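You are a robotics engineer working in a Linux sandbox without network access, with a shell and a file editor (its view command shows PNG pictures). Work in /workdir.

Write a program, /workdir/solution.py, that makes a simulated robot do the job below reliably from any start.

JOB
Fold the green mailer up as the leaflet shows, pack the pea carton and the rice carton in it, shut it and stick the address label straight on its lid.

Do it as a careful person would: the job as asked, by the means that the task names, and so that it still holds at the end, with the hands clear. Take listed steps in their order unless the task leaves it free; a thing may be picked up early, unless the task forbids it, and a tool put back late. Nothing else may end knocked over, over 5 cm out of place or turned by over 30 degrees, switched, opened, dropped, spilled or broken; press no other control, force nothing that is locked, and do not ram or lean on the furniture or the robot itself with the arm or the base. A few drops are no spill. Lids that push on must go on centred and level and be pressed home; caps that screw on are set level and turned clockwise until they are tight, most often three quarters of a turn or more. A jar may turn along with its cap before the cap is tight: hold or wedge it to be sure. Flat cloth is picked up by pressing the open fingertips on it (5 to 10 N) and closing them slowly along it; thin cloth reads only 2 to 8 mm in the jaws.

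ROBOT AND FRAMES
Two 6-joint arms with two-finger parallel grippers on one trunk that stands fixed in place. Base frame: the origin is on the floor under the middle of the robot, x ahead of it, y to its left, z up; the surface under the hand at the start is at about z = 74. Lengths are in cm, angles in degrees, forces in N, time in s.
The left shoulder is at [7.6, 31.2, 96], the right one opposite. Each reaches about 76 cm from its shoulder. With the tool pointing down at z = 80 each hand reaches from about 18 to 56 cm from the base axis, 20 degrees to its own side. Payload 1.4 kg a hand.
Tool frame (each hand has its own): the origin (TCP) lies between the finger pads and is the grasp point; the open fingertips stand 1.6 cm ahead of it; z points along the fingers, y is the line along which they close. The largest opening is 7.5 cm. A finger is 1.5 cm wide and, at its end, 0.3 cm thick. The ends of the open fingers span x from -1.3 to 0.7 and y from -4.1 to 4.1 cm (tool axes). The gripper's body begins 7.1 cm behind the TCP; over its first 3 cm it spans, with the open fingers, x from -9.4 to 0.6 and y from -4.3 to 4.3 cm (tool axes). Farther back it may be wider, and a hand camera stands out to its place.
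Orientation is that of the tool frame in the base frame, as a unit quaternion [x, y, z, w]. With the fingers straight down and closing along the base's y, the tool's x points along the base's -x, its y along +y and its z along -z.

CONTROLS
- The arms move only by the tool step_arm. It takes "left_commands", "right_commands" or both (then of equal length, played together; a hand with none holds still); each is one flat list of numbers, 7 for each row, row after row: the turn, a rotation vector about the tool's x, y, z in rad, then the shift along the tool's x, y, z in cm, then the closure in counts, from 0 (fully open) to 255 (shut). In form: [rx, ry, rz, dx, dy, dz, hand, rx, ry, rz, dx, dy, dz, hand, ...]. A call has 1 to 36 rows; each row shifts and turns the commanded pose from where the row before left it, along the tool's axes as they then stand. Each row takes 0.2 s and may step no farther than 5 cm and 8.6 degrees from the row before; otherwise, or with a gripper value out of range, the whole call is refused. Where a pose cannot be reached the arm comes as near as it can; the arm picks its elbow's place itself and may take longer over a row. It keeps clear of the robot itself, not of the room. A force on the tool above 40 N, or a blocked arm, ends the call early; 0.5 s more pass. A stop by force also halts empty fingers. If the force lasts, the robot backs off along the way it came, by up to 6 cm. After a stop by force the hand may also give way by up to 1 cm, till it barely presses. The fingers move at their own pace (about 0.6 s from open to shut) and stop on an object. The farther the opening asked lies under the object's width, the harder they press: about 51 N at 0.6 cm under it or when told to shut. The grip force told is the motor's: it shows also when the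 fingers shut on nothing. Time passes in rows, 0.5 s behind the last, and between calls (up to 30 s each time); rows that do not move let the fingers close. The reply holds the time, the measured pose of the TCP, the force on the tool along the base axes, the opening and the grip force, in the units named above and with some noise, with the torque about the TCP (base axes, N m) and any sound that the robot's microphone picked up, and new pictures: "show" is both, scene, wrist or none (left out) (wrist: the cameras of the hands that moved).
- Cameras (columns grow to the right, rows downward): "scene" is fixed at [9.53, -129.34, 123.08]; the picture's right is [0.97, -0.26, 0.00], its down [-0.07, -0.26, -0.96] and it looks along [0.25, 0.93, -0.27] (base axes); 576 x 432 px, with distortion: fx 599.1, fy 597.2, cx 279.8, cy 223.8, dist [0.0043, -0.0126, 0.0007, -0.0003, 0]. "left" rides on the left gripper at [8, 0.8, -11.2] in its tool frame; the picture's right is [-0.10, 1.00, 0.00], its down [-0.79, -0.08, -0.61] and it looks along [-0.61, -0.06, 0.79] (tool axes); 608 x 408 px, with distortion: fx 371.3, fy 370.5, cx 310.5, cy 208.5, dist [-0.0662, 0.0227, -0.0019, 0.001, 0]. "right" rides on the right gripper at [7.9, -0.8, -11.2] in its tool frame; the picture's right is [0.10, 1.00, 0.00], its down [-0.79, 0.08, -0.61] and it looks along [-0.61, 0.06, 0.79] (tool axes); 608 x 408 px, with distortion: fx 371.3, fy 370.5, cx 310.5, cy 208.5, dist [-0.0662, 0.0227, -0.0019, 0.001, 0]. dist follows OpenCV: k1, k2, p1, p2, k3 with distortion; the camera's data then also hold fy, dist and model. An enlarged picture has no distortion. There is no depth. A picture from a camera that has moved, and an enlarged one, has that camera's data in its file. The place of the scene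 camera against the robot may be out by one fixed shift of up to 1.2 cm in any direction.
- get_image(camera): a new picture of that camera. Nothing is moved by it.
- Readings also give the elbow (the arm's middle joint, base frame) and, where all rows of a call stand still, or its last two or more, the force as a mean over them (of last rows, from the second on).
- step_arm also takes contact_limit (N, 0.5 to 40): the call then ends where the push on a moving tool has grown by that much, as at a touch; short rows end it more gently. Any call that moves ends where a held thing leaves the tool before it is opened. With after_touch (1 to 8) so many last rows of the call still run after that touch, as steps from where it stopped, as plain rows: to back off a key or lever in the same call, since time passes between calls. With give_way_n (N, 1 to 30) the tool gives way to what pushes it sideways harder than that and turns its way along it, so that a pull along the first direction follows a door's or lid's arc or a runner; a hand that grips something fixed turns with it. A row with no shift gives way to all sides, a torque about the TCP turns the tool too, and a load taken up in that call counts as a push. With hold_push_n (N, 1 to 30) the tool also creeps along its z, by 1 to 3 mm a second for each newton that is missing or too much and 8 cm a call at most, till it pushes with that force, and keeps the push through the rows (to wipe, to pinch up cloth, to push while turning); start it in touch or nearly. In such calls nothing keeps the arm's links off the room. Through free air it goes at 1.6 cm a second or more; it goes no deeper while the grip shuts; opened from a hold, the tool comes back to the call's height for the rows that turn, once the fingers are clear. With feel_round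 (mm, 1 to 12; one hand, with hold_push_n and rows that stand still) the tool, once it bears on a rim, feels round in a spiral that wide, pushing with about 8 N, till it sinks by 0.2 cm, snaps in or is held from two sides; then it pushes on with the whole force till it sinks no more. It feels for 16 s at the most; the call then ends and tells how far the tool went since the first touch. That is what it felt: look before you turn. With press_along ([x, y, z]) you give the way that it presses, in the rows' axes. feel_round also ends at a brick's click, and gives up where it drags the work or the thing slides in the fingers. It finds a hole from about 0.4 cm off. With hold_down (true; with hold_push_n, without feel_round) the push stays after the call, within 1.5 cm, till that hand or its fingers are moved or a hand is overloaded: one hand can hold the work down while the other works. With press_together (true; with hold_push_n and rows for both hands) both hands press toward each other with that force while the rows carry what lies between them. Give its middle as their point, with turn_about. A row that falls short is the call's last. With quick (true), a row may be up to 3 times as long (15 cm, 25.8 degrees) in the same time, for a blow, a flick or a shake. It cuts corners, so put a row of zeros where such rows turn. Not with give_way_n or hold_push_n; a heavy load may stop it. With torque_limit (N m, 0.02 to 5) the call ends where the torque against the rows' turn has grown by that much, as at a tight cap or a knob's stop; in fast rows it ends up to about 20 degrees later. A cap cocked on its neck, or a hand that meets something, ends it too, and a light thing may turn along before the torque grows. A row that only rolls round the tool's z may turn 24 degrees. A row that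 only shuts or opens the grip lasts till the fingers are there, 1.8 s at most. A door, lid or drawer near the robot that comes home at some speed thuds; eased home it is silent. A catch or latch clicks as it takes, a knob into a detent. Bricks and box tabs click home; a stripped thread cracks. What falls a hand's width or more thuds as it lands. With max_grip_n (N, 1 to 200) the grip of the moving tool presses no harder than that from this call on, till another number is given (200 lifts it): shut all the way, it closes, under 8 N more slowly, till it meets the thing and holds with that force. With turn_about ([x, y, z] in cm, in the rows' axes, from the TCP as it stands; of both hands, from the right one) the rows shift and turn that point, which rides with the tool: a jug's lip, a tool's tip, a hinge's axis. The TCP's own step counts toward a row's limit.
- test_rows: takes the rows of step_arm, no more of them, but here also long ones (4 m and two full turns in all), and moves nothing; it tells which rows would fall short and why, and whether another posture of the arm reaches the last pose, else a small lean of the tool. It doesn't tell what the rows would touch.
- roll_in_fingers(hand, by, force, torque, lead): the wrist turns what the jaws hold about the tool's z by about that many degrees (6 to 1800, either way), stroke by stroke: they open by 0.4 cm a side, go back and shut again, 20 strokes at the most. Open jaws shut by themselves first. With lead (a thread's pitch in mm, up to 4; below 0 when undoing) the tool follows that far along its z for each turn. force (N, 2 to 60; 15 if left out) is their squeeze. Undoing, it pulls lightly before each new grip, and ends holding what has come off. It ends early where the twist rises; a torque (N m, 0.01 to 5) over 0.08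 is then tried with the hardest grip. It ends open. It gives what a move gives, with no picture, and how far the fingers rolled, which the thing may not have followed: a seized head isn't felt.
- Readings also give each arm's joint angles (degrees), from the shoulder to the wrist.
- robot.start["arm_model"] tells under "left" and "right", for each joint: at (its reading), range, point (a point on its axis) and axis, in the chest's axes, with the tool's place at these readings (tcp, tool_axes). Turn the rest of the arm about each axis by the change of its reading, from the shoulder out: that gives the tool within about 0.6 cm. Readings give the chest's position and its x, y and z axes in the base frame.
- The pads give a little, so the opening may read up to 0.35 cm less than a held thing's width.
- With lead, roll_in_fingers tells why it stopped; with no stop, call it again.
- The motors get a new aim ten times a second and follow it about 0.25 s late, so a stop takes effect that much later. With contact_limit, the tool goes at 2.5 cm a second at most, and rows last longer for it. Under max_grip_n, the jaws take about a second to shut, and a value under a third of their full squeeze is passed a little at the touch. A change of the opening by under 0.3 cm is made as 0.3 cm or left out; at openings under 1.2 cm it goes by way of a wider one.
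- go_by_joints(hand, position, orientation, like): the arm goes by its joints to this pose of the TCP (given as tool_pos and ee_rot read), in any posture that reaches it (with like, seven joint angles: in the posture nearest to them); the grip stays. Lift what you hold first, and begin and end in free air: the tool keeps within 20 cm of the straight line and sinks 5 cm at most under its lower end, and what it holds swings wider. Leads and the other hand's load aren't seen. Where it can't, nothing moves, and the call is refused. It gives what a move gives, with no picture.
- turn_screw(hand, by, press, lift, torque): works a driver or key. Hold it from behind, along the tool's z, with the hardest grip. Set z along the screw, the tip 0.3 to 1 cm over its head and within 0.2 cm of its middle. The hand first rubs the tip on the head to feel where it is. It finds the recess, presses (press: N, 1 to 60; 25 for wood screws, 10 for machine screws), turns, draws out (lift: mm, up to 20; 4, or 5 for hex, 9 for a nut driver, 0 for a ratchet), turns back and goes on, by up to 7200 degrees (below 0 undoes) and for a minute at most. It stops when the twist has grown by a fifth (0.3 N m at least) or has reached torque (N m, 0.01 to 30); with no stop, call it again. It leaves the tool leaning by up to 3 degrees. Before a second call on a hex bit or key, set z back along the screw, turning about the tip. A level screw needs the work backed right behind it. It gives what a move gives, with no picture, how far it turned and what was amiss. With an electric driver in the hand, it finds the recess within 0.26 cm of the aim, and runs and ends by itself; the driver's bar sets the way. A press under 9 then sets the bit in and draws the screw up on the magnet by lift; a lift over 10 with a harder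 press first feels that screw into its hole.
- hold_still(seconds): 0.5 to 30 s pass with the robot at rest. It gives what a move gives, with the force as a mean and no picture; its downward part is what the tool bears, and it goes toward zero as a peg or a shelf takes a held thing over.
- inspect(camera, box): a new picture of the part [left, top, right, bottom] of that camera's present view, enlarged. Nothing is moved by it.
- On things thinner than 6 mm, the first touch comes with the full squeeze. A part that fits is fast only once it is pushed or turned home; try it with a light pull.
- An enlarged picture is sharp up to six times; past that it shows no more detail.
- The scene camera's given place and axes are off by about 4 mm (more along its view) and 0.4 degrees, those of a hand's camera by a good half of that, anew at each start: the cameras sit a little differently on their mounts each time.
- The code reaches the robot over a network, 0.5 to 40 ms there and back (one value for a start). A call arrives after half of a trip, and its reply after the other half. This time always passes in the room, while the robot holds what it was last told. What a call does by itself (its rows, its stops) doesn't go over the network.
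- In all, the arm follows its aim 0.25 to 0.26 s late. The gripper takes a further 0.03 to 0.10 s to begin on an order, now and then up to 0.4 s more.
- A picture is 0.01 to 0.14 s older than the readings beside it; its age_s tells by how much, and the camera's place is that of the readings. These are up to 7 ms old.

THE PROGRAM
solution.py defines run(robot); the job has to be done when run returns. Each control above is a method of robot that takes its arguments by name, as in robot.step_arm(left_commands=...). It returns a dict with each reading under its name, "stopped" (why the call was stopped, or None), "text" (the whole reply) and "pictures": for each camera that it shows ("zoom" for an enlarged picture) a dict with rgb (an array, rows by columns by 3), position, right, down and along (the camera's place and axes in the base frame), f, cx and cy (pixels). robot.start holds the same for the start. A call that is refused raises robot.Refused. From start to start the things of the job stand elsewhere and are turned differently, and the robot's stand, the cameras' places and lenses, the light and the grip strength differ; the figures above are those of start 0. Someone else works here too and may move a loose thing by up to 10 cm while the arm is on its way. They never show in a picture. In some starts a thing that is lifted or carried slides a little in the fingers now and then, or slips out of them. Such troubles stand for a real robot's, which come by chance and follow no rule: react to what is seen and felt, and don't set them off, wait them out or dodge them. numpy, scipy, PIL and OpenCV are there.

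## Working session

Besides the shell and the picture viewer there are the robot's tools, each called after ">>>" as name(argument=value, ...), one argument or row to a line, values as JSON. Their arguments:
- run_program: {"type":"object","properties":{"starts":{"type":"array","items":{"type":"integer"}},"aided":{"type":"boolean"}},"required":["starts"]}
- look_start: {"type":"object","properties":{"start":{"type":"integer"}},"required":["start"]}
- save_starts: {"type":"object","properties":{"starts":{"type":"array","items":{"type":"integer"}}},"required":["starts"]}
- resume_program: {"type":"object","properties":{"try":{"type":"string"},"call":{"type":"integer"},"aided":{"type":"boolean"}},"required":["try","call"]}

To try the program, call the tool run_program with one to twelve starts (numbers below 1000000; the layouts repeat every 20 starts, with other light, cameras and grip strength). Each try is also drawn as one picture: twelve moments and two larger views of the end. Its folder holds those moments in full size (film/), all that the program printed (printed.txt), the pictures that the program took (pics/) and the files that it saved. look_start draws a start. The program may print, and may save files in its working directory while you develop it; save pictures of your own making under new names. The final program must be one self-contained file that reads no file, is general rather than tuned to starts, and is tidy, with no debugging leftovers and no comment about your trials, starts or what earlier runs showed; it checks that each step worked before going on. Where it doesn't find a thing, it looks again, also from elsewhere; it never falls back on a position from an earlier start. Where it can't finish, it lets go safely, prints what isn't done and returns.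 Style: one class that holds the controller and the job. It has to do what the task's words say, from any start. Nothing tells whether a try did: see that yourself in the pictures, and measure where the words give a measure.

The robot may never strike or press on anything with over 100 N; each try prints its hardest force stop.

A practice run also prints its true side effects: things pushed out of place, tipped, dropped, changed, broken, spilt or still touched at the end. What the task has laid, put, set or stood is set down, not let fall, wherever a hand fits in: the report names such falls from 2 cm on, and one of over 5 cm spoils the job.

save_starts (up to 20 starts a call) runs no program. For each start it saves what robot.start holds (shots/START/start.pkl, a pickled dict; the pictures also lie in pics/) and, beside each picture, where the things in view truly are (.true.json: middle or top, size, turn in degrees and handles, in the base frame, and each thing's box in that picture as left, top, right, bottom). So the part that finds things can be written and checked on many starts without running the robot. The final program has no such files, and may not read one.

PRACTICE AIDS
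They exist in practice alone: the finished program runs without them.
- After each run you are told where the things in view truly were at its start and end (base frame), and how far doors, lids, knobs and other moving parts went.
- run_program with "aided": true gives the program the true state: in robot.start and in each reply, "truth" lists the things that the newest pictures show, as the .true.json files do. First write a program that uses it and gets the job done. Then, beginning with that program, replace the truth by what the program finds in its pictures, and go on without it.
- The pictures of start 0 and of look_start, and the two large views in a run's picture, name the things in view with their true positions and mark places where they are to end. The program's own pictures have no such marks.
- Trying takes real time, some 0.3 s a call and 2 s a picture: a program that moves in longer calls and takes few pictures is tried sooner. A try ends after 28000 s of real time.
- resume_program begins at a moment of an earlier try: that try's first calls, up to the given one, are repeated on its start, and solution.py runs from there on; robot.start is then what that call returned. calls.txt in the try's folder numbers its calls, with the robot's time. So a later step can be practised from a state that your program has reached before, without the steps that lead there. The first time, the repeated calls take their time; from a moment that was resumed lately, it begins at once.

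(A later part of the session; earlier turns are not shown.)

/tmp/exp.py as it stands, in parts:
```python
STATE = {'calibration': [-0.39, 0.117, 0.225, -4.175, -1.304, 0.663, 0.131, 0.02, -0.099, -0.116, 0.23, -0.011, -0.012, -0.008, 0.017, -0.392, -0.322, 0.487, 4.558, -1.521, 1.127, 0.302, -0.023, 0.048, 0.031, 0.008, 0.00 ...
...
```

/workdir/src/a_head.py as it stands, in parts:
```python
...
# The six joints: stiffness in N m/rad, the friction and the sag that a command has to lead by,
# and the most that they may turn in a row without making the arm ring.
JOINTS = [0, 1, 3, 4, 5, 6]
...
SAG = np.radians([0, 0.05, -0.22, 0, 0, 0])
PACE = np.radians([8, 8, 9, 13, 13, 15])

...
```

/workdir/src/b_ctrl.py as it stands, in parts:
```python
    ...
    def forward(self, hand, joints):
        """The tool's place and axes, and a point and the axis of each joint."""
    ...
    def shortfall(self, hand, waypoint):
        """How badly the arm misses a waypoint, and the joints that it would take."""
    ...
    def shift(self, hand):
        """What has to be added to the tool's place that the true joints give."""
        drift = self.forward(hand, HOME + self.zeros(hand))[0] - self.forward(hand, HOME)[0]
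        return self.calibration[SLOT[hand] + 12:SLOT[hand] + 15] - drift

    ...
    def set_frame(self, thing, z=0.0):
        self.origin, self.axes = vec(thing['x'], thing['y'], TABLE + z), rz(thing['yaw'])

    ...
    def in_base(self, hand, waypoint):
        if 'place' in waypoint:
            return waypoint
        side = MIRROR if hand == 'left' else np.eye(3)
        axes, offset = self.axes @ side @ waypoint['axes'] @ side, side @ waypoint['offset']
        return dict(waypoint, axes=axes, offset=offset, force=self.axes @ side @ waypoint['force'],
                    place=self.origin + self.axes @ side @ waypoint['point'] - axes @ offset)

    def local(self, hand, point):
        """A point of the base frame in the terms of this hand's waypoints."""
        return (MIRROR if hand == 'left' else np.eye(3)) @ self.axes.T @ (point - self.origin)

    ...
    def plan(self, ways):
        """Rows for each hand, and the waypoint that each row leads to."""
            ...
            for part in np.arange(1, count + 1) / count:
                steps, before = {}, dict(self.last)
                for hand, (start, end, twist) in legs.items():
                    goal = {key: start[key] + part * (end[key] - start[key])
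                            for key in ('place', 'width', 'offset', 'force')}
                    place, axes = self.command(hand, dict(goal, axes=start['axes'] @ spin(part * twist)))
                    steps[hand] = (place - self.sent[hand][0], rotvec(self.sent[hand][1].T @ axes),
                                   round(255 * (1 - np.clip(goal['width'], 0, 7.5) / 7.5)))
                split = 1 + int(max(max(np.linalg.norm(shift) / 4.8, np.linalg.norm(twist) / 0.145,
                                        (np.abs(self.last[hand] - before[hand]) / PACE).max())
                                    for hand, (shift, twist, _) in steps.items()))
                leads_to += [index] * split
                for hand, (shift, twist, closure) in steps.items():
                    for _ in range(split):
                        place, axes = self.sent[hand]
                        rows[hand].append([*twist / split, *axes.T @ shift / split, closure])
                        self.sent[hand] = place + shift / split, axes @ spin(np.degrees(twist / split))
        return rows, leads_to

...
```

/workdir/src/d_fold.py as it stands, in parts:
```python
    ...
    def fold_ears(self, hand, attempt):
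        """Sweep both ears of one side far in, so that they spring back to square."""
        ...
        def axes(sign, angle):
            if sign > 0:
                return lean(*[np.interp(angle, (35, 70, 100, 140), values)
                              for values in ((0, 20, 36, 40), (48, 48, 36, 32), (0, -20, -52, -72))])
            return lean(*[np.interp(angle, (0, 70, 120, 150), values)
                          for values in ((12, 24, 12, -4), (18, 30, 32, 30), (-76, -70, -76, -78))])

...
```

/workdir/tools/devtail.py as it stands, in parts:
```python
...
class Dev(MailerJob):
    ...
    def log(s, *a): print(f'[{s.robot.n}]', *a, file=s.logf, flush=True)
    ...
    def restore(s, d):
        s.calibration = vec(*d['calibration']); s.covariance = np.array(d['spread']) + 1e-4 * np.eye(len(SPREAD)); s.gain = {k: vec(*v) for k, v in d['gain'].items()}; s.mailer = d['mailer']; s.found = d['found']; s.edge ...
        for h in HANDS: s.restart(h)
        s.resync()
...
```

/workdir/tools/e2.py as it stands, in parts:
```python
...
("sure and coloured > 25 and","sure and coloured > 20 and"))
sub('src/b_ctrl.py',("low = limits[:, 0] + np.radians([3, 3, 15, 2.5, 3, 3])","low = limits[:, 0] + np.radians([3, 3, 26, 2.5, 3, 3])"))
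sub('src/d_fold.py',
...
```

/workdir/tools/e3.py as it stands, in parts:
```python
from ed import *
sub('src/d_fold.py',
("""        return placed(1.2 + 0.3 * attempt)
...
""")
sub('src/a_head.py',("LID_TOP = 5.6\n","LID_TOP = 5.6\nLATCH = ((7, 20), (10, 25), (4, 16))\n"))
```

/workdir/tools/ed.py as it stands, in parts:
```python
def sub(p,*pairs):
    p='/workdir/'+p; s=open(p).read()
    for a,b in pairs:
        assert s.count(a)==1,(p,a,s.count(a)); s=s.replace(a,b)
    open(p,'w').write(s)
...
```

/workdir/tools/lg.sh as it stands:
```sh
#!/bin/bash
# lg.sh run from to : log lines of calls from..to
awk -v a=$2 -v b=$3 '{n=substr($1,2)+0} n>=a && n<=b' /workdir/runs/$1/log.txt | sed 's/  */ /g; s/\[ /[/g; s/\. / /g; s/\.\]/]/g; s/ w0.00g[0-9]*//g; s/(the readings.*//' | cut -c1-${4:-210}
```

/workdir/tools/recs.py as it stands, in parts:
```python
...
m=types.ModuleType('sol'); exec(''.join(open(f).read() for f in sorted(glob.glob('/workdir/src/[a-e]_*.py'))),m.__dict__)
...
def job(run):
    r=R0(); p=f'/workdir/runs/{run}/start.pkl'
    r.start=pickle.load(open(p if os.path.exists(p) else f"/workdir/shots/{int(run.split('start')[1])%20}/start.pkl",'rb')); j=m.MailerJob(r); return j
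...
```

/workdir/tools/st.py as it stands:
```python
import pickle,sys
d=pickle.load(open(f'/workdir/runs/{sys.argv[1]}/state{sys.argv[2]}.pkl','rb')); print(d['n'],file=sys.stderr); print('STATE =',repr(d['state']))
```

```bash
cd /workdir/tools; cat > ear2.py <<'E'
from recs import *
import pickle
j=job('085_start102'); j.calibration=np.array(pickle.load(open('/workdir/runs/085_start102/state5_0.pkl','rb'))['state']['calibration'])
lean,via,vec,sind,cosd=m.lean,m.via,m.vec,m.sind,m.cosd
def axes(a): return lean(*[np.interp(a,(35,70,100,140),v) for v in ((0,20,36,40),(48,48,36,32),(0,-20,-52,-72))])
def ear(a):
    r=np.interp(a,(0,120),(3.2,4.5)); return via((6.4-r*sind(a)+.9*cosd(a),-10-r*cosd(a)-.9*sind(a),np.interp(a,(20,150),(3.1,1.6))),axes(a),rows=2,force=1.2*vec(-cosd(a),sind(a),0))
W=[via((6,-24,12),axes(0)),via((12.3,-20,5),axes(0)),via((12.3,-12.7,3.1),axes(0))]+[ear(a) for a in np.linspace(0,150,8)]
j.set_frame(dict(x=44.8,y=-11.5,yaw=-3))
h='left'
oc=j.command
def cmd(hand,goal):
    r=oc(hand,goal); p,R=j.forward(hand,j.joints[hand])[:2]
    if show: print(np.degrees(j.joints[hand]).round(), j.local(hand,p+j.shift(hand)+R@goal['offset']).round(1), j.local(hand,goal['place']+goal['axes']@goal['offset']).round(1))
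    return r
j.command=cmd; show=False
j.plan({h:[j.in_base(h,via((-3,-19,14),lean(14,35,40))),j.in_base(h,W[0])]}); show=True
rows,l=j.plan({h:[j.in_base(h,w) for w in W[1:8]]}); print(l)
E
python3 ear2.py
```

```text
[ 6. 74. 29. 69. 42.  8.] [  7.6 -23.   10.2] [  7.6 -23.   10.2]
[ 7. 76. 29. 62. 42. 12.] [  9.2 -22.    8.5] [  9.1 -22.    8.5]
[ 8. 78. 29. 55. 43. 16.] [ 10.8 -21.    6.8] [ 10.7 -21.    6.8]
[ 8. 81. 29. 48. 44. 20.] [ 12.3 -20.    5. ] [ 12.3 -20.    5. ]
[11. 82. 29. 45. 44. 23.] [ 12.3 -17.6   4.4] [ 12.3 -17.6   4.4]
[13. 83. 29. 41. 45. 27.] [ 12.3 -15.1   3.8] [ 12.3 -15.1   3.7]
[15. 84. 29. 37. 46. 30.] [ 12.3 -12.7   3.2] [ 12.3 -12.7   3.1]
[16. 83. 29. 45. 45. 26.] [  9.8 -13.    3.1] [  9.8 -12.9   3.1]
[16. 83. 29. 52. 44. 21.] [  7.3 -13.2   3.1] [  7.3 -13.2   3.1]
[16. 83. 29. 54. 44. 20.] [  6.6 -13.4   3.1] [  6.6 -13.4   3.1]
[16. 79. 37. 50. 44. 19.] [  6.  -13.5   3.1] [  6.  -13.5   3.1]
[16. 73. 49. 41. 44. 22.] [  5.3 -13.4   3. ] [  5.3 -13.4   3. ]
[17. 69. 59. 34. 45. 24.] [  4.6 -13.3   2.8] [  4.6 -13.3   2.8]
[17. 63. 72. 20. 46. 30.] [  3.9 -12.9   2.7] [  3.9 -12.9   2.7]
[18. 58. 83.  8. 48. 36.] [  3.3 -12.5   2.6] [  3.3 -12.5   2.6]
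[19. 56. 89.  1. 51. 43.] [  3.  -12.1   2.5] [  3.  -12.1   2.5]
[20. 54. 94. -5. 55. 50.] [  2.7 -11.6   2.4] [  2.7 -11.6   2.4]
[ 21.  52.  99. -11.  59.  56.] [  2.4 -11.2   2.3] [  2.4 -11.2   2.3]
[0, 0, 0, 0, 1, 1, 1, 2, 2, 3, 3, 4, 4, 4, 4, 5, 5, 5, 5, 6, 6, 6]
```

```bash
cd /workdir/tools; cat > ear3.py <<'E'
from recs import *
j=job('085_start102')
lean,via,vec,sind,cosd=m.lean,m.via,m.vec,m.sind,m.cosd
for f0 in (0,10,18):
  def axes(a): return lean(*[np.interp(a,(35,70,100,140),v) for v in ((f0,20+f0/3,36,40),(48,48,36,32),(0,-20,-52,-72))])
  def ear(a):
    r=np.interp(a,(0,120),(3.2,4.5)); return via((6.4-r*sind(a)+.9*cosd(a),-10-r*cosd(a)-.9*sind(a),np.interp(a,(20,150),(3.1,1.6))),axes(a))
  W=[via((6,-24,12),axes(0)),via((12.3,-20,5),axes(0)),via((12.3,-12.7,3.1),axes(0))]+[ear(a) for a in np.linspace(0,150,8)]
  for box in [(44.8,-11.6,-3),(38,-12,0),(44.8,0,0),(38,0,0),(38,7,0),(43,7,0)]:
    j.set_frame(dict(zip(('x','y','yaw'),box))); o=''
    for h in m.HANDS:
        S=[j.shortfall(h,w) for w in W]; Q=np.degrees([s[1] for s in S])
        o+=f"  {h} miss {max(s[0] for s in S):.1f} elbow {Q[2:8,2].round().astype(int)} j4 {Q[:,3].min():.0f}..{Q[:,3].max():.0f}"
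    print(f0,box,o)
E
python3 ear3.py
```

```text
0 (44.8, -11.6, -3)   left miss 3.0 elbow [ 28  40  51  68  89 104] j4 -29..70  right miss 3.6 elbow [ 28  51  58  73  94 114] j4 -33..86
0 (38, -12, 0)   left miss 0.0 elbow [ 64  86  91 100 115 126] j4 -42..45  right miss 1.0 elbow [ 52  76  81  91 108 127] j4 -39..86
0 (44.8, 0, 0)   left miss 2.2 elbow [ 28  56  64  78  98 115] j4 -36..82  right miss 2.2 elbow [ 28  56  64  78  98 115] j4 -36..82
0 (38, 0, 0)   left miss 0.0 elbow [ 67  88  92 102 119 133] j4 -48..66  right miss 0.0 elbow [ 67  88  92 102 119 133] j4 -48..66
0 (38, 7, 0)   left miss 0.0 elbow [ 61  83  87  97 114 131] j4 -46..81  right miss 0.0 elbow [ 67  88  93 103 118 130] j4 -45..53
0 (43, 7, 0)   left miss 2.3 elbow [ 28  60  66  79  99 118] j4 -36..86  right miss 0.1 elbow [ 28  67  73  85 103 117] j4 -37..67
10 (44.8, -11.6, -3)   left miss 0.6 elbow [ 28  63  69  80  93 105] j4 -29..54  right miss 1.1 elbow [ 40  70  75  85  99 115] j4 -33..85
10 (38, -12, 0)   left miss 0.0 elbow [ 78  97 101 108 118 127] j4 -42..30  right miss 0.0 elbow [ 70  89  93 101 112 128] j4 -39..80
10 (44.8, 0, 0)   left miss 0.0 elbow [ 46  74  80  89 102 116] j4 -36..64  right miss 0.0 elbow [ 46  74  80  89 102 116] j4 -36..64
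10 (38, 0, 0)   left miss 0.0 elbow [ 82 100 104 111 123 134] j4 -48..53  right miss 0.0 elbow [ 82 100 104 111 123 134] j4 -48..53
10 (38, 7, 0)   left miss 0.0 elbow [ 77  95  99 107 118 133] j4 -46..68  right miss 0.0 elbow [ 82 100 104 111 122 131] j4 -45..39
10 (43, 7, 0)   left miss 0.0 elbow [ 51  77  81  91 104 119] j4 -36..76  right miss 0.0 elbow [ 58  82  87  95 107 118] j4 -37..47
18 (44.8, -11.6, -3)   left miss 0.0 elbow [ 47  75  81  88  97 106] j4 -29..36  right miss 0.0 elbow [ 60  82  86  93 103 117] j4 -33..72
18 (38, -12, 0)   left miss 0.0 elbow [ 88 105 109 114 121 128] j4 -42..19  right miss 0.0 elbow [ 82  98 102 108 116 129] j4 -39..71
18 (44.8, 0, 0)   left miss 0.0 elbow [ 63  85  90  97 106 117] j4 -36..50  right miss 0.0 elbow [ 63  85  90  97 106 117] j4 -36..50
18 (38, 0, 0)   left miss 0.0 elbow [ 92 108 112 118 126 135] j4 -48..43  right miss 0.0 elbow [ 92 108 112 118 126 135] j4 -48..43
18 (38, 7, 0)   left miss 0.0 elbow [ 88 104 108 114 122 134] j4 -46..59  right miss 0.0 elbow [ 91 108 112 117 125 132] j4 -45..28
18 (43, 7, 0)   left miss 0.0 elbow [ 67  88  92  99 108 120] j4 -36..64  right miss 0.0 elbow [ 71  92  96 102 111 119] j4 -37..34
```

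```bash
cd /workdir; cat tools/ed.py; python3 - <<'E'
import sys; sys.path.insert(0,'tools')
from ed import *
sub('src/d_fold.py',("((0, 20, 36, 40), (48, 48, 36, 32), (0, -20, -52, -72))","((17, 26, 36, 40), (48, 48, 36, 32), (0, -20, -52, -72))"))
sub('src/a_head.py',("""# and the most that they may turn in a row without making the arm ring.""","""# and the most that they may turn in a row: in free air, and where the tip has to keep to its path."""),
("PACE = np.radians([8, 8, 9, 13, 13, 15])","PACE = np.radians([[8, 8, 9, 13, 13, 15], [5, 4, 5, 10, 10, 12]])"))
sub('src/b_ctrl.py',("""                split = 1 + int(max(max(np.linalg.norm(shift) / 4.8, np.linalg.norm(twist) / 0.145,
                                        (np.abs(self.last[hand] - before[hand]) / PACE).max())
""","""                split = 1 + int(max(max(np.linalg.norm(shift) / 4.8, np.linalg.norm(twist) / 0.145,
                                        np.max(abs(self.last[hand] - before[hand]) / PACE[int(legs[hand][1]['rows'] > 1)]))
"""))
E
(python3 tools/st.py 085_start102 5_0; cat <<'E'
def run(robot):
    j = Dev(robot); j.restore(STATE); j.TRACE = True; j.SNAP = {'fold_ears'}; j.log(j.fold_ears('left', 0))
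E
) > /tmp/exp.py; tools/mk2.sh exp /tmp/exp.py
```

```text
def sub(p,*pairs):
    p='/workdir/'+p; s=open(p).read()
    for a,b in pairs:
        assert s.count(a)==1,(p,a,s.count(a)); s=s.replace(a,b)
    open(p,'w').write(s)
def cut(p,a,b,new):
    p='/workdir/'+p; s=open(p).read(); i=s.index(a); k=s.index(b,i) if b else len(s); open(p,'w').write(s[:i]+new+s[k:])158
```

>>> resume_program(
  try="085_start102",
  call=158,
  aided=true,
)

```text
start 102: the program ran to its end; ended at 337 s after 22 calls; force stops 0; side effects: none; picture: runs/093_start102/film.png
truly, at the start (base frame, cm): green mailer middle [48.4, -8.8, 74.1], turned -129.0 degrees; pea carton middle [51.5, 21.0, 76.3], turned -82.0 degrees; green mailer inside top [48.7, -9.1, 74.3], turned -129.0 degrees; rice carton middle [62.4, 22.0, 76.3], turned -89.0 degrees; address label middle [46.7, -54.3, 82.4], turned -76.0 degrees; green mailer right front ear middle [33.6, -13.2, 74.1], turned to -0.0 degrees (shut 90.0, open 0.0); green mailer right wall top middle [38.2, -21.2, 74.1], turned to 0.0 degrees (shut 90.0, open 0.0); green mailer right inner wall middle [36.4, -23.5, 74.1], turned to 0.0 degrees (shut 90.0, open 0.0); green mailer right outer wall middle [40.1, -18.9, 74.1], turned to 0.0 degrees (shut 90.0, open 0.0); green mailer front wall middle [41.6, -3.3, 74.1], turned to 0.0 degrees (shut 90.0, open 0.0); green mailer right back ear middle [47.0, -24.2, 74.1], turned to 0.0 degrees (shut 90.0, open 0.0); green mailer back wall middle [55.2, -14.4, 74.1], turned to -0.0 degrees (shut 90.0, open 0.0); green mailer right lid wing middle [55.0, -28.6, 74.1], turned to 0.0 degrees (shut 90.0, open 0.0); green mailer left front ear middle [49.7, 6.5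, 74.1], turned to -0.0 degrees (shut 90.0, open 0.0); green mailer left outer wall middle [56.6, 1.2, 74.1], turned to 0.0 degrees (shut 90.0, open 0.0); green mailer lid middle [61.9, -19.9, 74.1], turned to 0.0 degrees (shut 90.0, open 0.0)
truly, at the end (base frame, cm): green mailer middle [44.8, -11.5, 74.1], turned -93.0 degrees; pea carton middle [51.4, 21.7, 76.3], turned -82.0 degrees; green mailer inside top [45.2, -11.5, 74.3], turned -93.0 degrees; rice carton middle [62.4, 22.0, 76.3], turned -89.0 degrees; address label middle [46.7, -54.3, 82.4], turned -76.0 degrees; green mailer left lid wing middle [52.4, -0.7, 85.6], turned to 2.7 degrees (shut 90.0, open 0.0); green mailer right lid wing middle [51.3, -23.0, 85.6], turned to -0.0 degrees (shut 90.0, open 0.0); green mailer left front ear middle [41.9, -1.2, 76.7], turned to 87.5 degrees (shut 90.0, open 0.0); green mailer right front ear middle [40.9, -21.2, 76.7], turned to 91.0 degrees (shut 90.0, open 0.0); green mailer left inner wall middle [45.9, 7.4, 74.2], turned to 0.2 degrees (shut 90.0, open 0.0); green mailer left wall top middle [45.7, 4.5, 74.2], turned to -0.3 degrees (shut 90.0, open 0.0); green mailer left back ear middle [49.0, -1.6, 76.9], turned to 89.1 degrees (shut 90.0, open 0.0); green mailer right inner wall middle [43.8, -30.4, 74.2], turned to 0.2 degrees (shut 90.0, open 0.0); green mailer left outer wall middle [45.5, 1.5, 74.2], turned to 0.5 degrees (shut 90.0, open 0.0); green mailer right wall top middle [44.0, -27.4, 74.2], turned to 0.3 degrees (shut 90.0, open 0.0); green mailer right back ear middle [47.9, -21.8, 76.9], turned to 86.7 degrees (shut 90.0, open 0.0)
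truly, parts that move: green mailer right front ear turns from 90 (shut) to 0 (open) degrees: -0 at the start, -0 to 91 on the way, 91 at the end; green mailer right wall top turns from 90 (shut) to 0 (open) degrees: 0 at the start, 0 to 0.3 on the way, 0.3 at the end; green mailer right inner wall turns from 90 (shut) to 0 (open) degrees: 0 at the start, 0 to 0.2 on the way, 0.2 at the end; green mailer right outer wall turns from 90 (shut) to 0 (open) degrees: 0 at the start, 0 to 0 on the way, 0 at the end; green mailer front wall turns from 90 (shut) to 0 (open) degrees: 0 at the start, 0 to 89.8 on the way, 89.4 at the end; green mailer right back ear turns from 90 (shut) to 0 (open) degrees: 0 at the start, 0 to 86.8 on the way, 86.7 at the end; green mailer back wall turns from 90 (shut) to 0 (open) degrees: -0 at the start, -0 to 85.4 on the way, 85.4 at the end; green mailer right lid wing turns from 90 (shut) to 0 (open) degrees: 0 at the start, 0 to 0 on the way, -0 at the end
```

```bash
cd /workdir; tools/lg.sh 093_start102 0 99; echo; tools/lg.sh 085_start112 196 300 170 | head -70
```

```text
[5] hold_base L[6.3 -24 12.1] d[0.3 0 0.1] F[4 -1 1] a0 R[-0.4 -7.8 13.9] d[0.1 0.2 -0.1] F[-4 -2 0] a0 >> x=44.8 y=-11.5 yaw=-3 lfe=-40 rfe=91 rbe=87 fw=89 lbe=-30
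[6] hold_base.press R[-0.3 -4 2.3] d[0.2 0.2 -0 ] F[-2 -2 3] a0 >> bw=84
[7] hold_base.press R[-0.7 -4.2 0.1] d[-0.2 -0 -0.2] F[-1 1 14] a1 
[8] fold_ears L[3.7 -6.4 2 ] d[0.3 0.2 0.4] F[-4 -4 2] a1 >> lbe=150
[12] fold_ears L[-3.8 -6.4 1.6] d[-0.4 0.2 0 ] F[-4 -3 2] a1 >> lfe=147 lbe=89
[15] fold_ears L[0.1 -13.3 9.8] d[0.2 -0.1 -0.2] F[-5 0 -1] a0 >> lfe=88
[17] fold_ears L[0.2 -13.3 12.6] d[0.1 -0 -0.1] F[-1 0 -1] a0 R[-0.6 -4.1 12.8] d[0.2 0.1 0.1] F[2 -1 -4] a0 
[19] park.both L[-3 -19 18.9] d[0 0 -0.1] F[7 6 2] w7.49g0 a0 R[-3 -19 19.3] d[0 -0 0.3] F[3 1 0] w7.49g0 a0 
[22] LOOK True err 0.15 -0.12 -0.3 lfe=85 lbe=90 bw=86 fw=90 b=0 || true fw=89? bw=85? lbe=89 lfe=88 lG=3 rbe=87 rfe=91 | 44.8 -11.5 -3
[22] True

[196] LOOK True err 0.27 -0.08 -0.4 rw=92 rt=86 ri=96 b=0 || true fw=88? bw=88? lbe=89 lfe=87 lG=3 rbe=90? rfe=90 rw=90 rt=80 ri=99? | 46.8 -2.0 1
[196] DONE fold_side r fw=88? bw=88? lbe=89 lfe=87 lG=3 rbe=90? rfe=90 rw=90 rt=80 ri=99? | 46.8 -2.0 1
[196] STEP 7 fold_side l 0 t 410.7 real 843
[197] hold_base L[-0.7 -22.9 15.3] d[0.3 0.1 0.3] F[-3 0 0] w4.89g0 a1 R[-0.2 -8 14.2] d[0.3 0 0.2] F[0 0 1] a0 
[198] hold_base.press R[-0.5 -4.2 2.5] d[-0 -0 0.2] F[0 -1 3] a0 
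[199] hold_base.press R[-0.9 -4.4 0.3] d[-0.4 -0.2 0 ] F[-3 -2 18] a1 
[200] raise_side L[-0.8 -17.6 0.8] d[0.2 3.9 0.8] F[-1 -1 -1] w4.89g0 a8 
[201] raise_side L[-0.8 -16 4.3] d[0.2 4.4 0.5] F[-1 -1 0] w4.89g0 a9 
[202] raise_side L[-1.3 -23.7 5 ] d[-0.3 -0.2 0 ] F[2 1 -2] w4.89g0 a0 
[203] raise_side L[-0.9 -19.1 0.5] d[0.1 2.4 0.5] F[-3 -5 0] w4.89g0 a5 >> yaw=0
[204] raise_side L[-0.8 -16.1 3.9] d[0.2 4.3 0.2] F[4 1 -1] w4.89g0 a8 >> y=-2.1
[205] raise_side L[-1.1 -19.1 1.5] d[-0.1 -0.1 0.1] F[3 -1 1] w4.89g0 a0 
[206] raise_side L[-1.3 -17.5 2.6] d[-0.3 -0.2 -0 ] F[-1 -2 -2] a1 
[207] raise_side L[-0.9 -19.9 7.2] d[0.1 -0.1 0.2] F[0 1 -4] w5.00g0 a0 
[209] LOOK True err 0.28 -0.12 0.5 b=0 || true fw=88 bw=89 lbe=89? lfe=87 lG=3? rbe=90 rfe=90 rw=90 rt=80 ri=99 | 47.0 -2.1 -1
[210] raise_side L[-0.7 -16.9 1.1] d[0.3 4.6 1.1] F[-3 0 1] w5.00g0 a9 
[211] raise_side L[-1.1 -15.5 4.2] d[-0.1 4.9 0.5] F[6 1 -2] w5.00g0 a9 
[212] raise_side L[-1 -19.1 1.4] d[-0 -0.1 0.1] F[0 -1 2] w5.00g0 a0 >> lfe=70
[213] raise_side L[-1.1 -17.4 2.7] d[-0.1 -0.2 0.1] F[1 0 -5] a0 
[214] raise_side L[-1 -19.9 7.2] d[-0 -0.1 0.1] F[0 1 -3] w4.97g0 a0 
[216] LOOK True err 0.26 -0.04 0.2 b=0 || true fw=89 bw=89 lbe=89? lfe=70 rbe=90 rfe=90 rw=90 rt=80 ri=99 | 47.1 -2.2 -1
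[217] raise_side L[-0.8 -19.5 0.4] d[0.2 2 0.4] F[3 -4 1] w4.97g0 a4 
[218] raise_side L[-2.2 -18 2.6] d[-1.2 2.5 -1.1] F[4 -3 -4] w4.94g0 a6 >> yaw=-2 tilt=5
[219] STOP stopped in row 3 (right hand): the force on the tool passed its limit at 40 N 
[220] move R[-0.7 -4.5 0.3] d[0 -0.5 -0 ] F[-3 -1 19] a1 >> y=-3.9 tilt=0 lfe=75
[221] move L[-0.7 -18.5 1.1] d[0.3 0.5 -0.2] F[3 -1 0] w4.97g0 a1 
[221] raise_side L[-0.7 -18.5 1.1] d[0.3 0.5 -0.2] F[3 -1 0] w4.97g0 a1 
[222] raise_side L[-1 -16.9 2.2] d[0 0.3 -0.4] F[0 0 -2] a1 
[223] raise_side L[-0.6 -19.4 6.9] d[0.4 0.4 -0.2] F[0 2 -3] w5.00g0 a1 
[225] LOOK True err 0.15 -0.08 -0.2 b=0 || true fw=89 bw=90 lbe=89? lfe=78 rbe=90 rfe=90? rw=90 rt=80 ri=99 | 47.0 -3.9 -1
[226] raise_side L[-1 -20.7 0.3] d[0 0.8 0.3] F[-4 -11 2] w5.08g4 a2 
[227] raise_side L[-1 -19.7 3.7] d[0 0.8 -0 ] F[4 -8 1] w5.08g4 a2 >> lt=18 li=20
[228] raise_side L[-0.8 -18.4 1.1] d[0.2 0.6 -0.2] F[0 -1 3] w5.00g0 a1 >> lt=5 li=38
[229] raise_side L[-1.3 -16.8 2.1] d[-0.3 0.5 -0.5] F[-2 0 0] w0.19g57 a2 >> lw=6 li=46
[230] raise_side L[-1.2 -10.5 7.6] d[-0.2 -0.4 -0.8] F[0 -4 -2] w0.19g57 a1 >> lfe=89 lw=82 li=18 lG=82
[232] raise_side L[-0.7 -14.4 12.6] d[0.3 0.5 -0 ] F[1 0 -2] w4.00g0 a1 >> li=33 lG=55
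[233] roll_side L[-0.9 -9.7 1.5] d[0.1 0.9 -0.5] F[-1 -5 4] w3.19g3 a2 >> lw=90 lt=12 li=135
[234] roll_side L[-0.7 -9.7 1.5] d[0.3 0.3 -0.3] F[3 3 -1] w0.84g46 a1 >> lt=56 li=123
[235] roll_side L[-0.8 -9.8 1.5] d[0.2 0.2 -0.3] F[0 1 0] w0.89g13 a1 
[236] roll_side L[-0.8 -9.8 0.9] d[0.2 0.2 -0.3] F[2 3 0] w0.89g12 a1 
[237] roll_side L[-1.1 -9.8 1.4] d[-0.1 0.2 -0.4] F[1 2 0] w0.84g32 a1 
[238] roll_side L[-1 -9.7 1.3] d[-0 0.3 0.1] F[2 1 0] w0.84g33 a1 
[239] STOP stopped in row 8 (left hand): the held thing left the tool; the commanded pose is now the measured one
[240] move R[-0.3 -2.7 0.4] d[0.1 -0.3 0.1] F[-1 -1 16] a1 >> x=47.2
[241] move L[-1.1 -9.8 1.5] d[-0.1 0.2 -0.3] F[3 3 -4] w0.81g49 a1 
[241] roll_side L[-1.1 -9.8 1.5] d[-0.1 0.2 -0.3] F[3 3 -4] w0.81g49 a1 
[242] roll_side L[-1.1 -9.8 1.4] d[-0.1 0.2 0.2] F[-1 0 -3] w0.81g49 a0 
[243] roll_side L[-1 -9.9 1.5] d[-0 0.1 -0.3] F[-2 1 -2] w0.89g12 a0 
[244] roll_side L[-1 -9.8 1.2] d[0 0.2 0 ] F[-1 2 0] w0.89g13 a1 
[245] roll_side L[-0.8 -9.8 9 ] d[0.2 0.2 0 ] F[0 -1 -2] w2.40g0 a1 >> lw=62 lt=34 li=79 lG=80
[246] fold_side L[-0.7 -10 12.5] d[0.1 -0.1 -0.1] F[0 0 -2] w2.40g0 a1 R[-0.4 -2.7 12.2] d[-0.1 -0 -0.5] F[0 1 -4] a1 
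[247] park.both L[-2.9 -18.9 19.1] d[0.1 0.1 0.1] F[1 1 -2] w7.48g0 a0 R[-3.3 -19 18.7] d[-0.3 -0 -0.3] F[4 1 0] w7.51g0 a2 
[252] LOOK True err 0.38 -0.13 0.1 lw=58 lt=40 li=49 b=0 || true fw=89? bw=88? lbe=89? lfe=87 lw=62 lt=34 li=79 lG=80 rbe=90 rfe=90 rw=90 rt=80 ri=99 | 47.2 -4.1 -2
[252] FAILED fold_side l fw=89? bw=88? lbe=89? lfe=87 lw=62 lt=34 li=79 lG=80 rbe=90 rfe=90 rw=90 rt=80 ri=99 | 47.2 -4.1 -2
[252] STEP 7 fold_side l 1 t 531.5 real 1133
[253] hold_base L[-0.9 -23.1 15.1] d[0.1 -0.1 0.1] F[-4 -1 0] w5.00g0 a0 R[-0.1 -8.1 14.2] d[0.4 -0.1 0.2] F[-7 -3 -1] a0 
[254] hold_base.press R[-0.6 -4.3 2.3] d[-0.1 -0.1 0 ] F[1 0 2] a0 
[255] hold_base.press R[-0.7 -4.3 0.3] d[-0.2 -0.1 0 ] F[1 1 18] a1 
[256] roll_side L[-1.9 -10.2 1.1] d[-0.9 0.5 -0.9] F[-5 -7 4] w3.05g2 a2 >> lw=90 lt=43 li=112
[257] roll_side L[-1.6 -10.1 1.2] d[-0.6 -0.1 -0.6] F[3 4 0] w0.86g24 a2 >> fw=89 lt=58 li=121
[258] roll_side L[-1.6 -10.1 1.2] d[-0.6 -0.1 -0.6] F[-1 2 0] w0.89g9 a1 
[259] roll_side L[-1.5 -10.1 0.9] d[-0.5 -0.1 -0.3] F[-2 -2 -1] w0.92g10 a1 
[260] roll_side L[-1.6 -10.1 1.1] d[-0.6 -0.1 -0.7] F[-1 1 0] w0.84g38 a2 
[261] roll_side L[-1.5 -10.1 1 ] d[-0.5 -0.1 -0.2] F[-3 0 1] w0.84g38 a2 
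[262] roll_side L[-1.5 -10.1 1.1] d[-0.5 -0.1 -0.7] F[0 0 0] w0.86g22 a2 
[263] roll_side L[-1.5 -10.1 1 ] d[-0.5 -0.1 -0.2] F[-1 1 0] w0.86g23 a1 
[264] roll_side L[-1.6 -10.1 1.2] d[-0.6 -0.1 -0.6] F[0 1 0] w0.86g34 a2 
[265] roll_side L[-1.6 -10.1 1.1] d[-0.6 -0.1 -0.1] F[-4 -2 1] w0.86g33 a2 
[266] roll_side L[-0.8 -10 9.2] d[0.2 -0 0.2] F[0 -1 -3] w2.46g0 a1 >> lw=61 lt=34 li=79
[267] fold_side L[-0.6 -10.1 12.5] d[0.2 -0.1 -0.1] F[1 1 -2] w2.46g0 a0 R[-0.7 -4.3 12.5] d[-0.1 0.1 -0.1] F[1 0 -2] a0 
```

```bash
cd /workdir; cat tools/lifts.py; python3 tools/lifts.py 69 | tail -60
```

```text
import re,glob,sys
for f in sorted(glob.glob('/workdir/runs/[01]*_start*/log.txt')):
    name=f.split('/')[-2]
    if int(name[:3])<int(sys.argv[1]): continue
    out={'R':[],'L':[]};prev=None
    for l in open(f).read().splitlines():
        m=re.search(r'raise_side ([RL])\[\s*(\S+)\s+(\S+)\s+(\S+?)\s*\] d\[\s*(\S+)\s+(\S+)\s+(\S+?)\s*\] F\[\s*(\S+)\s+(\S+)\s+(\S+?)\s*\] w(\S+)g(\d+)',l)
        if not m: continue
        h=m.group(1);u,v,z,du,dv,dz,fu,fv,fz,w=map(float,m.groups()[1:11])
        if abs(v-dv+21.5)<0.12 and abs(z-dz)<0.12: out[h].append(f'({dv:.1f},{z:.1f})')
        elif abs(v-dv+20.4)<0.15 and abs(z-dz-3.7)<0.15 and out[h]: out[h][-1]+=f'{dv:.1f}'
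        elif w<0.5 and abs(v-dv+17.25)<0.2: out[h].append('OK' if w>0.1 else 'miss')
    for h in out:
        if out[h]: print(name[:3],name[9:],h,*out[h])
075 114 R (0.8,0.3)0.5 (0.8,0.3)0.5 OK
076 114 R (0.8,0.3)0.5 (0.8,0.2)0.5 OK
076 114 L (0.3,0.1)0.2 (0.4,-0.0)0.4 OK
077 105 R (3.5,0.6)4.1 (0.5,0.1)0.5 OK
077 105 L (0.6,0.1)0.5 (0.6,0.0)0.5 OK
077 108 R (0.3,0.2)0.2 (0.3,0.2)0.2 OK
077 108 L (0.5,0.2)0.3 (0.5,0.2)0.0 miss (0.6,0.3)0.6 OK
077 111 R (0.4,0.1)0.3 (0.4,0.1)0.4 OK
077 111 L (0.4,0.3)0.3 (0.5,0.2)0.4 miss (0.7,0.4)3.7 OK
085 105 R (3.3,0.8)4.0 (0.5,0.1)0.5 OK
085 107 R (0.5,0.0)0.3 (0.5,0.0)0.4 OK
085 107 L (0.6,0.2)0.4 (0.7,0.2)0.5 OK
085 108 R (0.4,0.2)0.2 (0.4,0.1)0.2 OK
085 109 R (0.5,0.1)0.3 (0.6,-0.0)0.3 OK
085 112 R (0.6,0.2)0.4 (0.7,0.2)0.5 OK
085 112 L (3.9,0.8)4.4 (2.4,0.5)4.3 miss (4.6,1.1)4.9 miss (2.0,0.4)2.5 miss (0.8,0.3)0.8 OK
085 114 R (0.7,0.3)0.4 (0.7,0.4)0.5 OK
085 116 R (0.5,0.0)0.5 (0.6,0.0)0.5 OK
```

```bash
cd /workdir; for r in runs/085_start1*; do echo $r; grep -E "raise_side|square_" $r/log.txt | grep -oE "^\[[0-9]+\] +[a-z_]+|>>.*" | paste -sd' ' | sed 's/\[[0-9]*\] *raise_side \[/[/g' | grep -oE "(raise_side|square_walls) >>[^[]*" | grep -E "bw=|fw=|G=" | cut -c1-120; done; grep -E "DONE fold_ears l" runs/085_*/log.txt | sed 's/  */ /g' | cut -c6-150
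```

```text
runs/085_start102
runs/085_start105
square_walls >> bw=89 
runs/085_start107
square_walls >> bw=90 
runs/085_start108
square_walls >> bw=92 
square_walls >> bw=92 rG=4 
runs/085_start109
square_walls >> x=40.0 yaw=-4 fw=92 bw=90 
runs/085_start112
square_walls >> bw=92 
raise_side >> lfe=89 lw=82 li=18 lG=82 
raise_side >> li=33 lG=55
runs/085_start114
square_walls >> bw=90 
runs/085_start116
square_walls >> bw=92 
square_walls >> bw=91 
085_start105/log.txt:[147] DONE fold_ears l fw=88? bw=81? lbe=86 lfe=87 lG=3 rbe=88 rfe=89 | 41.1 0.1 0
085_start107/log.txt:[182] DONE fold_ears l fw=89? bw=82? lbe=88 lfe=89 lG=3 rbe=87 rfe=92 | 39.2 -6.8 -3
085_start108/log.txt:[156] DONE fold_ears l fw=90? bw=87? lbe=88 lfe=87 lG=3 rbe=87 rfe=91 | 40.0 1.7 2
085_start109/log.txt:[141] DONE fold_ears l fw=81? bw=82? lbe=88 lfe=82 lG=3 rbe=89 rfe=90 | 39.8 -8.9 -5
085_start112/log.txt:[166] DONE fold_ears l fw=88? bw=87? lbe=89 lfe=87 lG=3 rbe=89 rfe=89 | 45.3 -2.8 -5
085_start114/log.txt:[151] DONE fold_ears l fw=89? bw=81? lbe=88 lfe=89 rbe=87 rfe=88 | 39.8 5.1 6
085_start116/log.txt:[156] DONE fold_ears l fw=90? bw=86? lbe=91 lfe=88 lG=3 rbe=87 rfe=90 | 40.1 -7.0 -6
```

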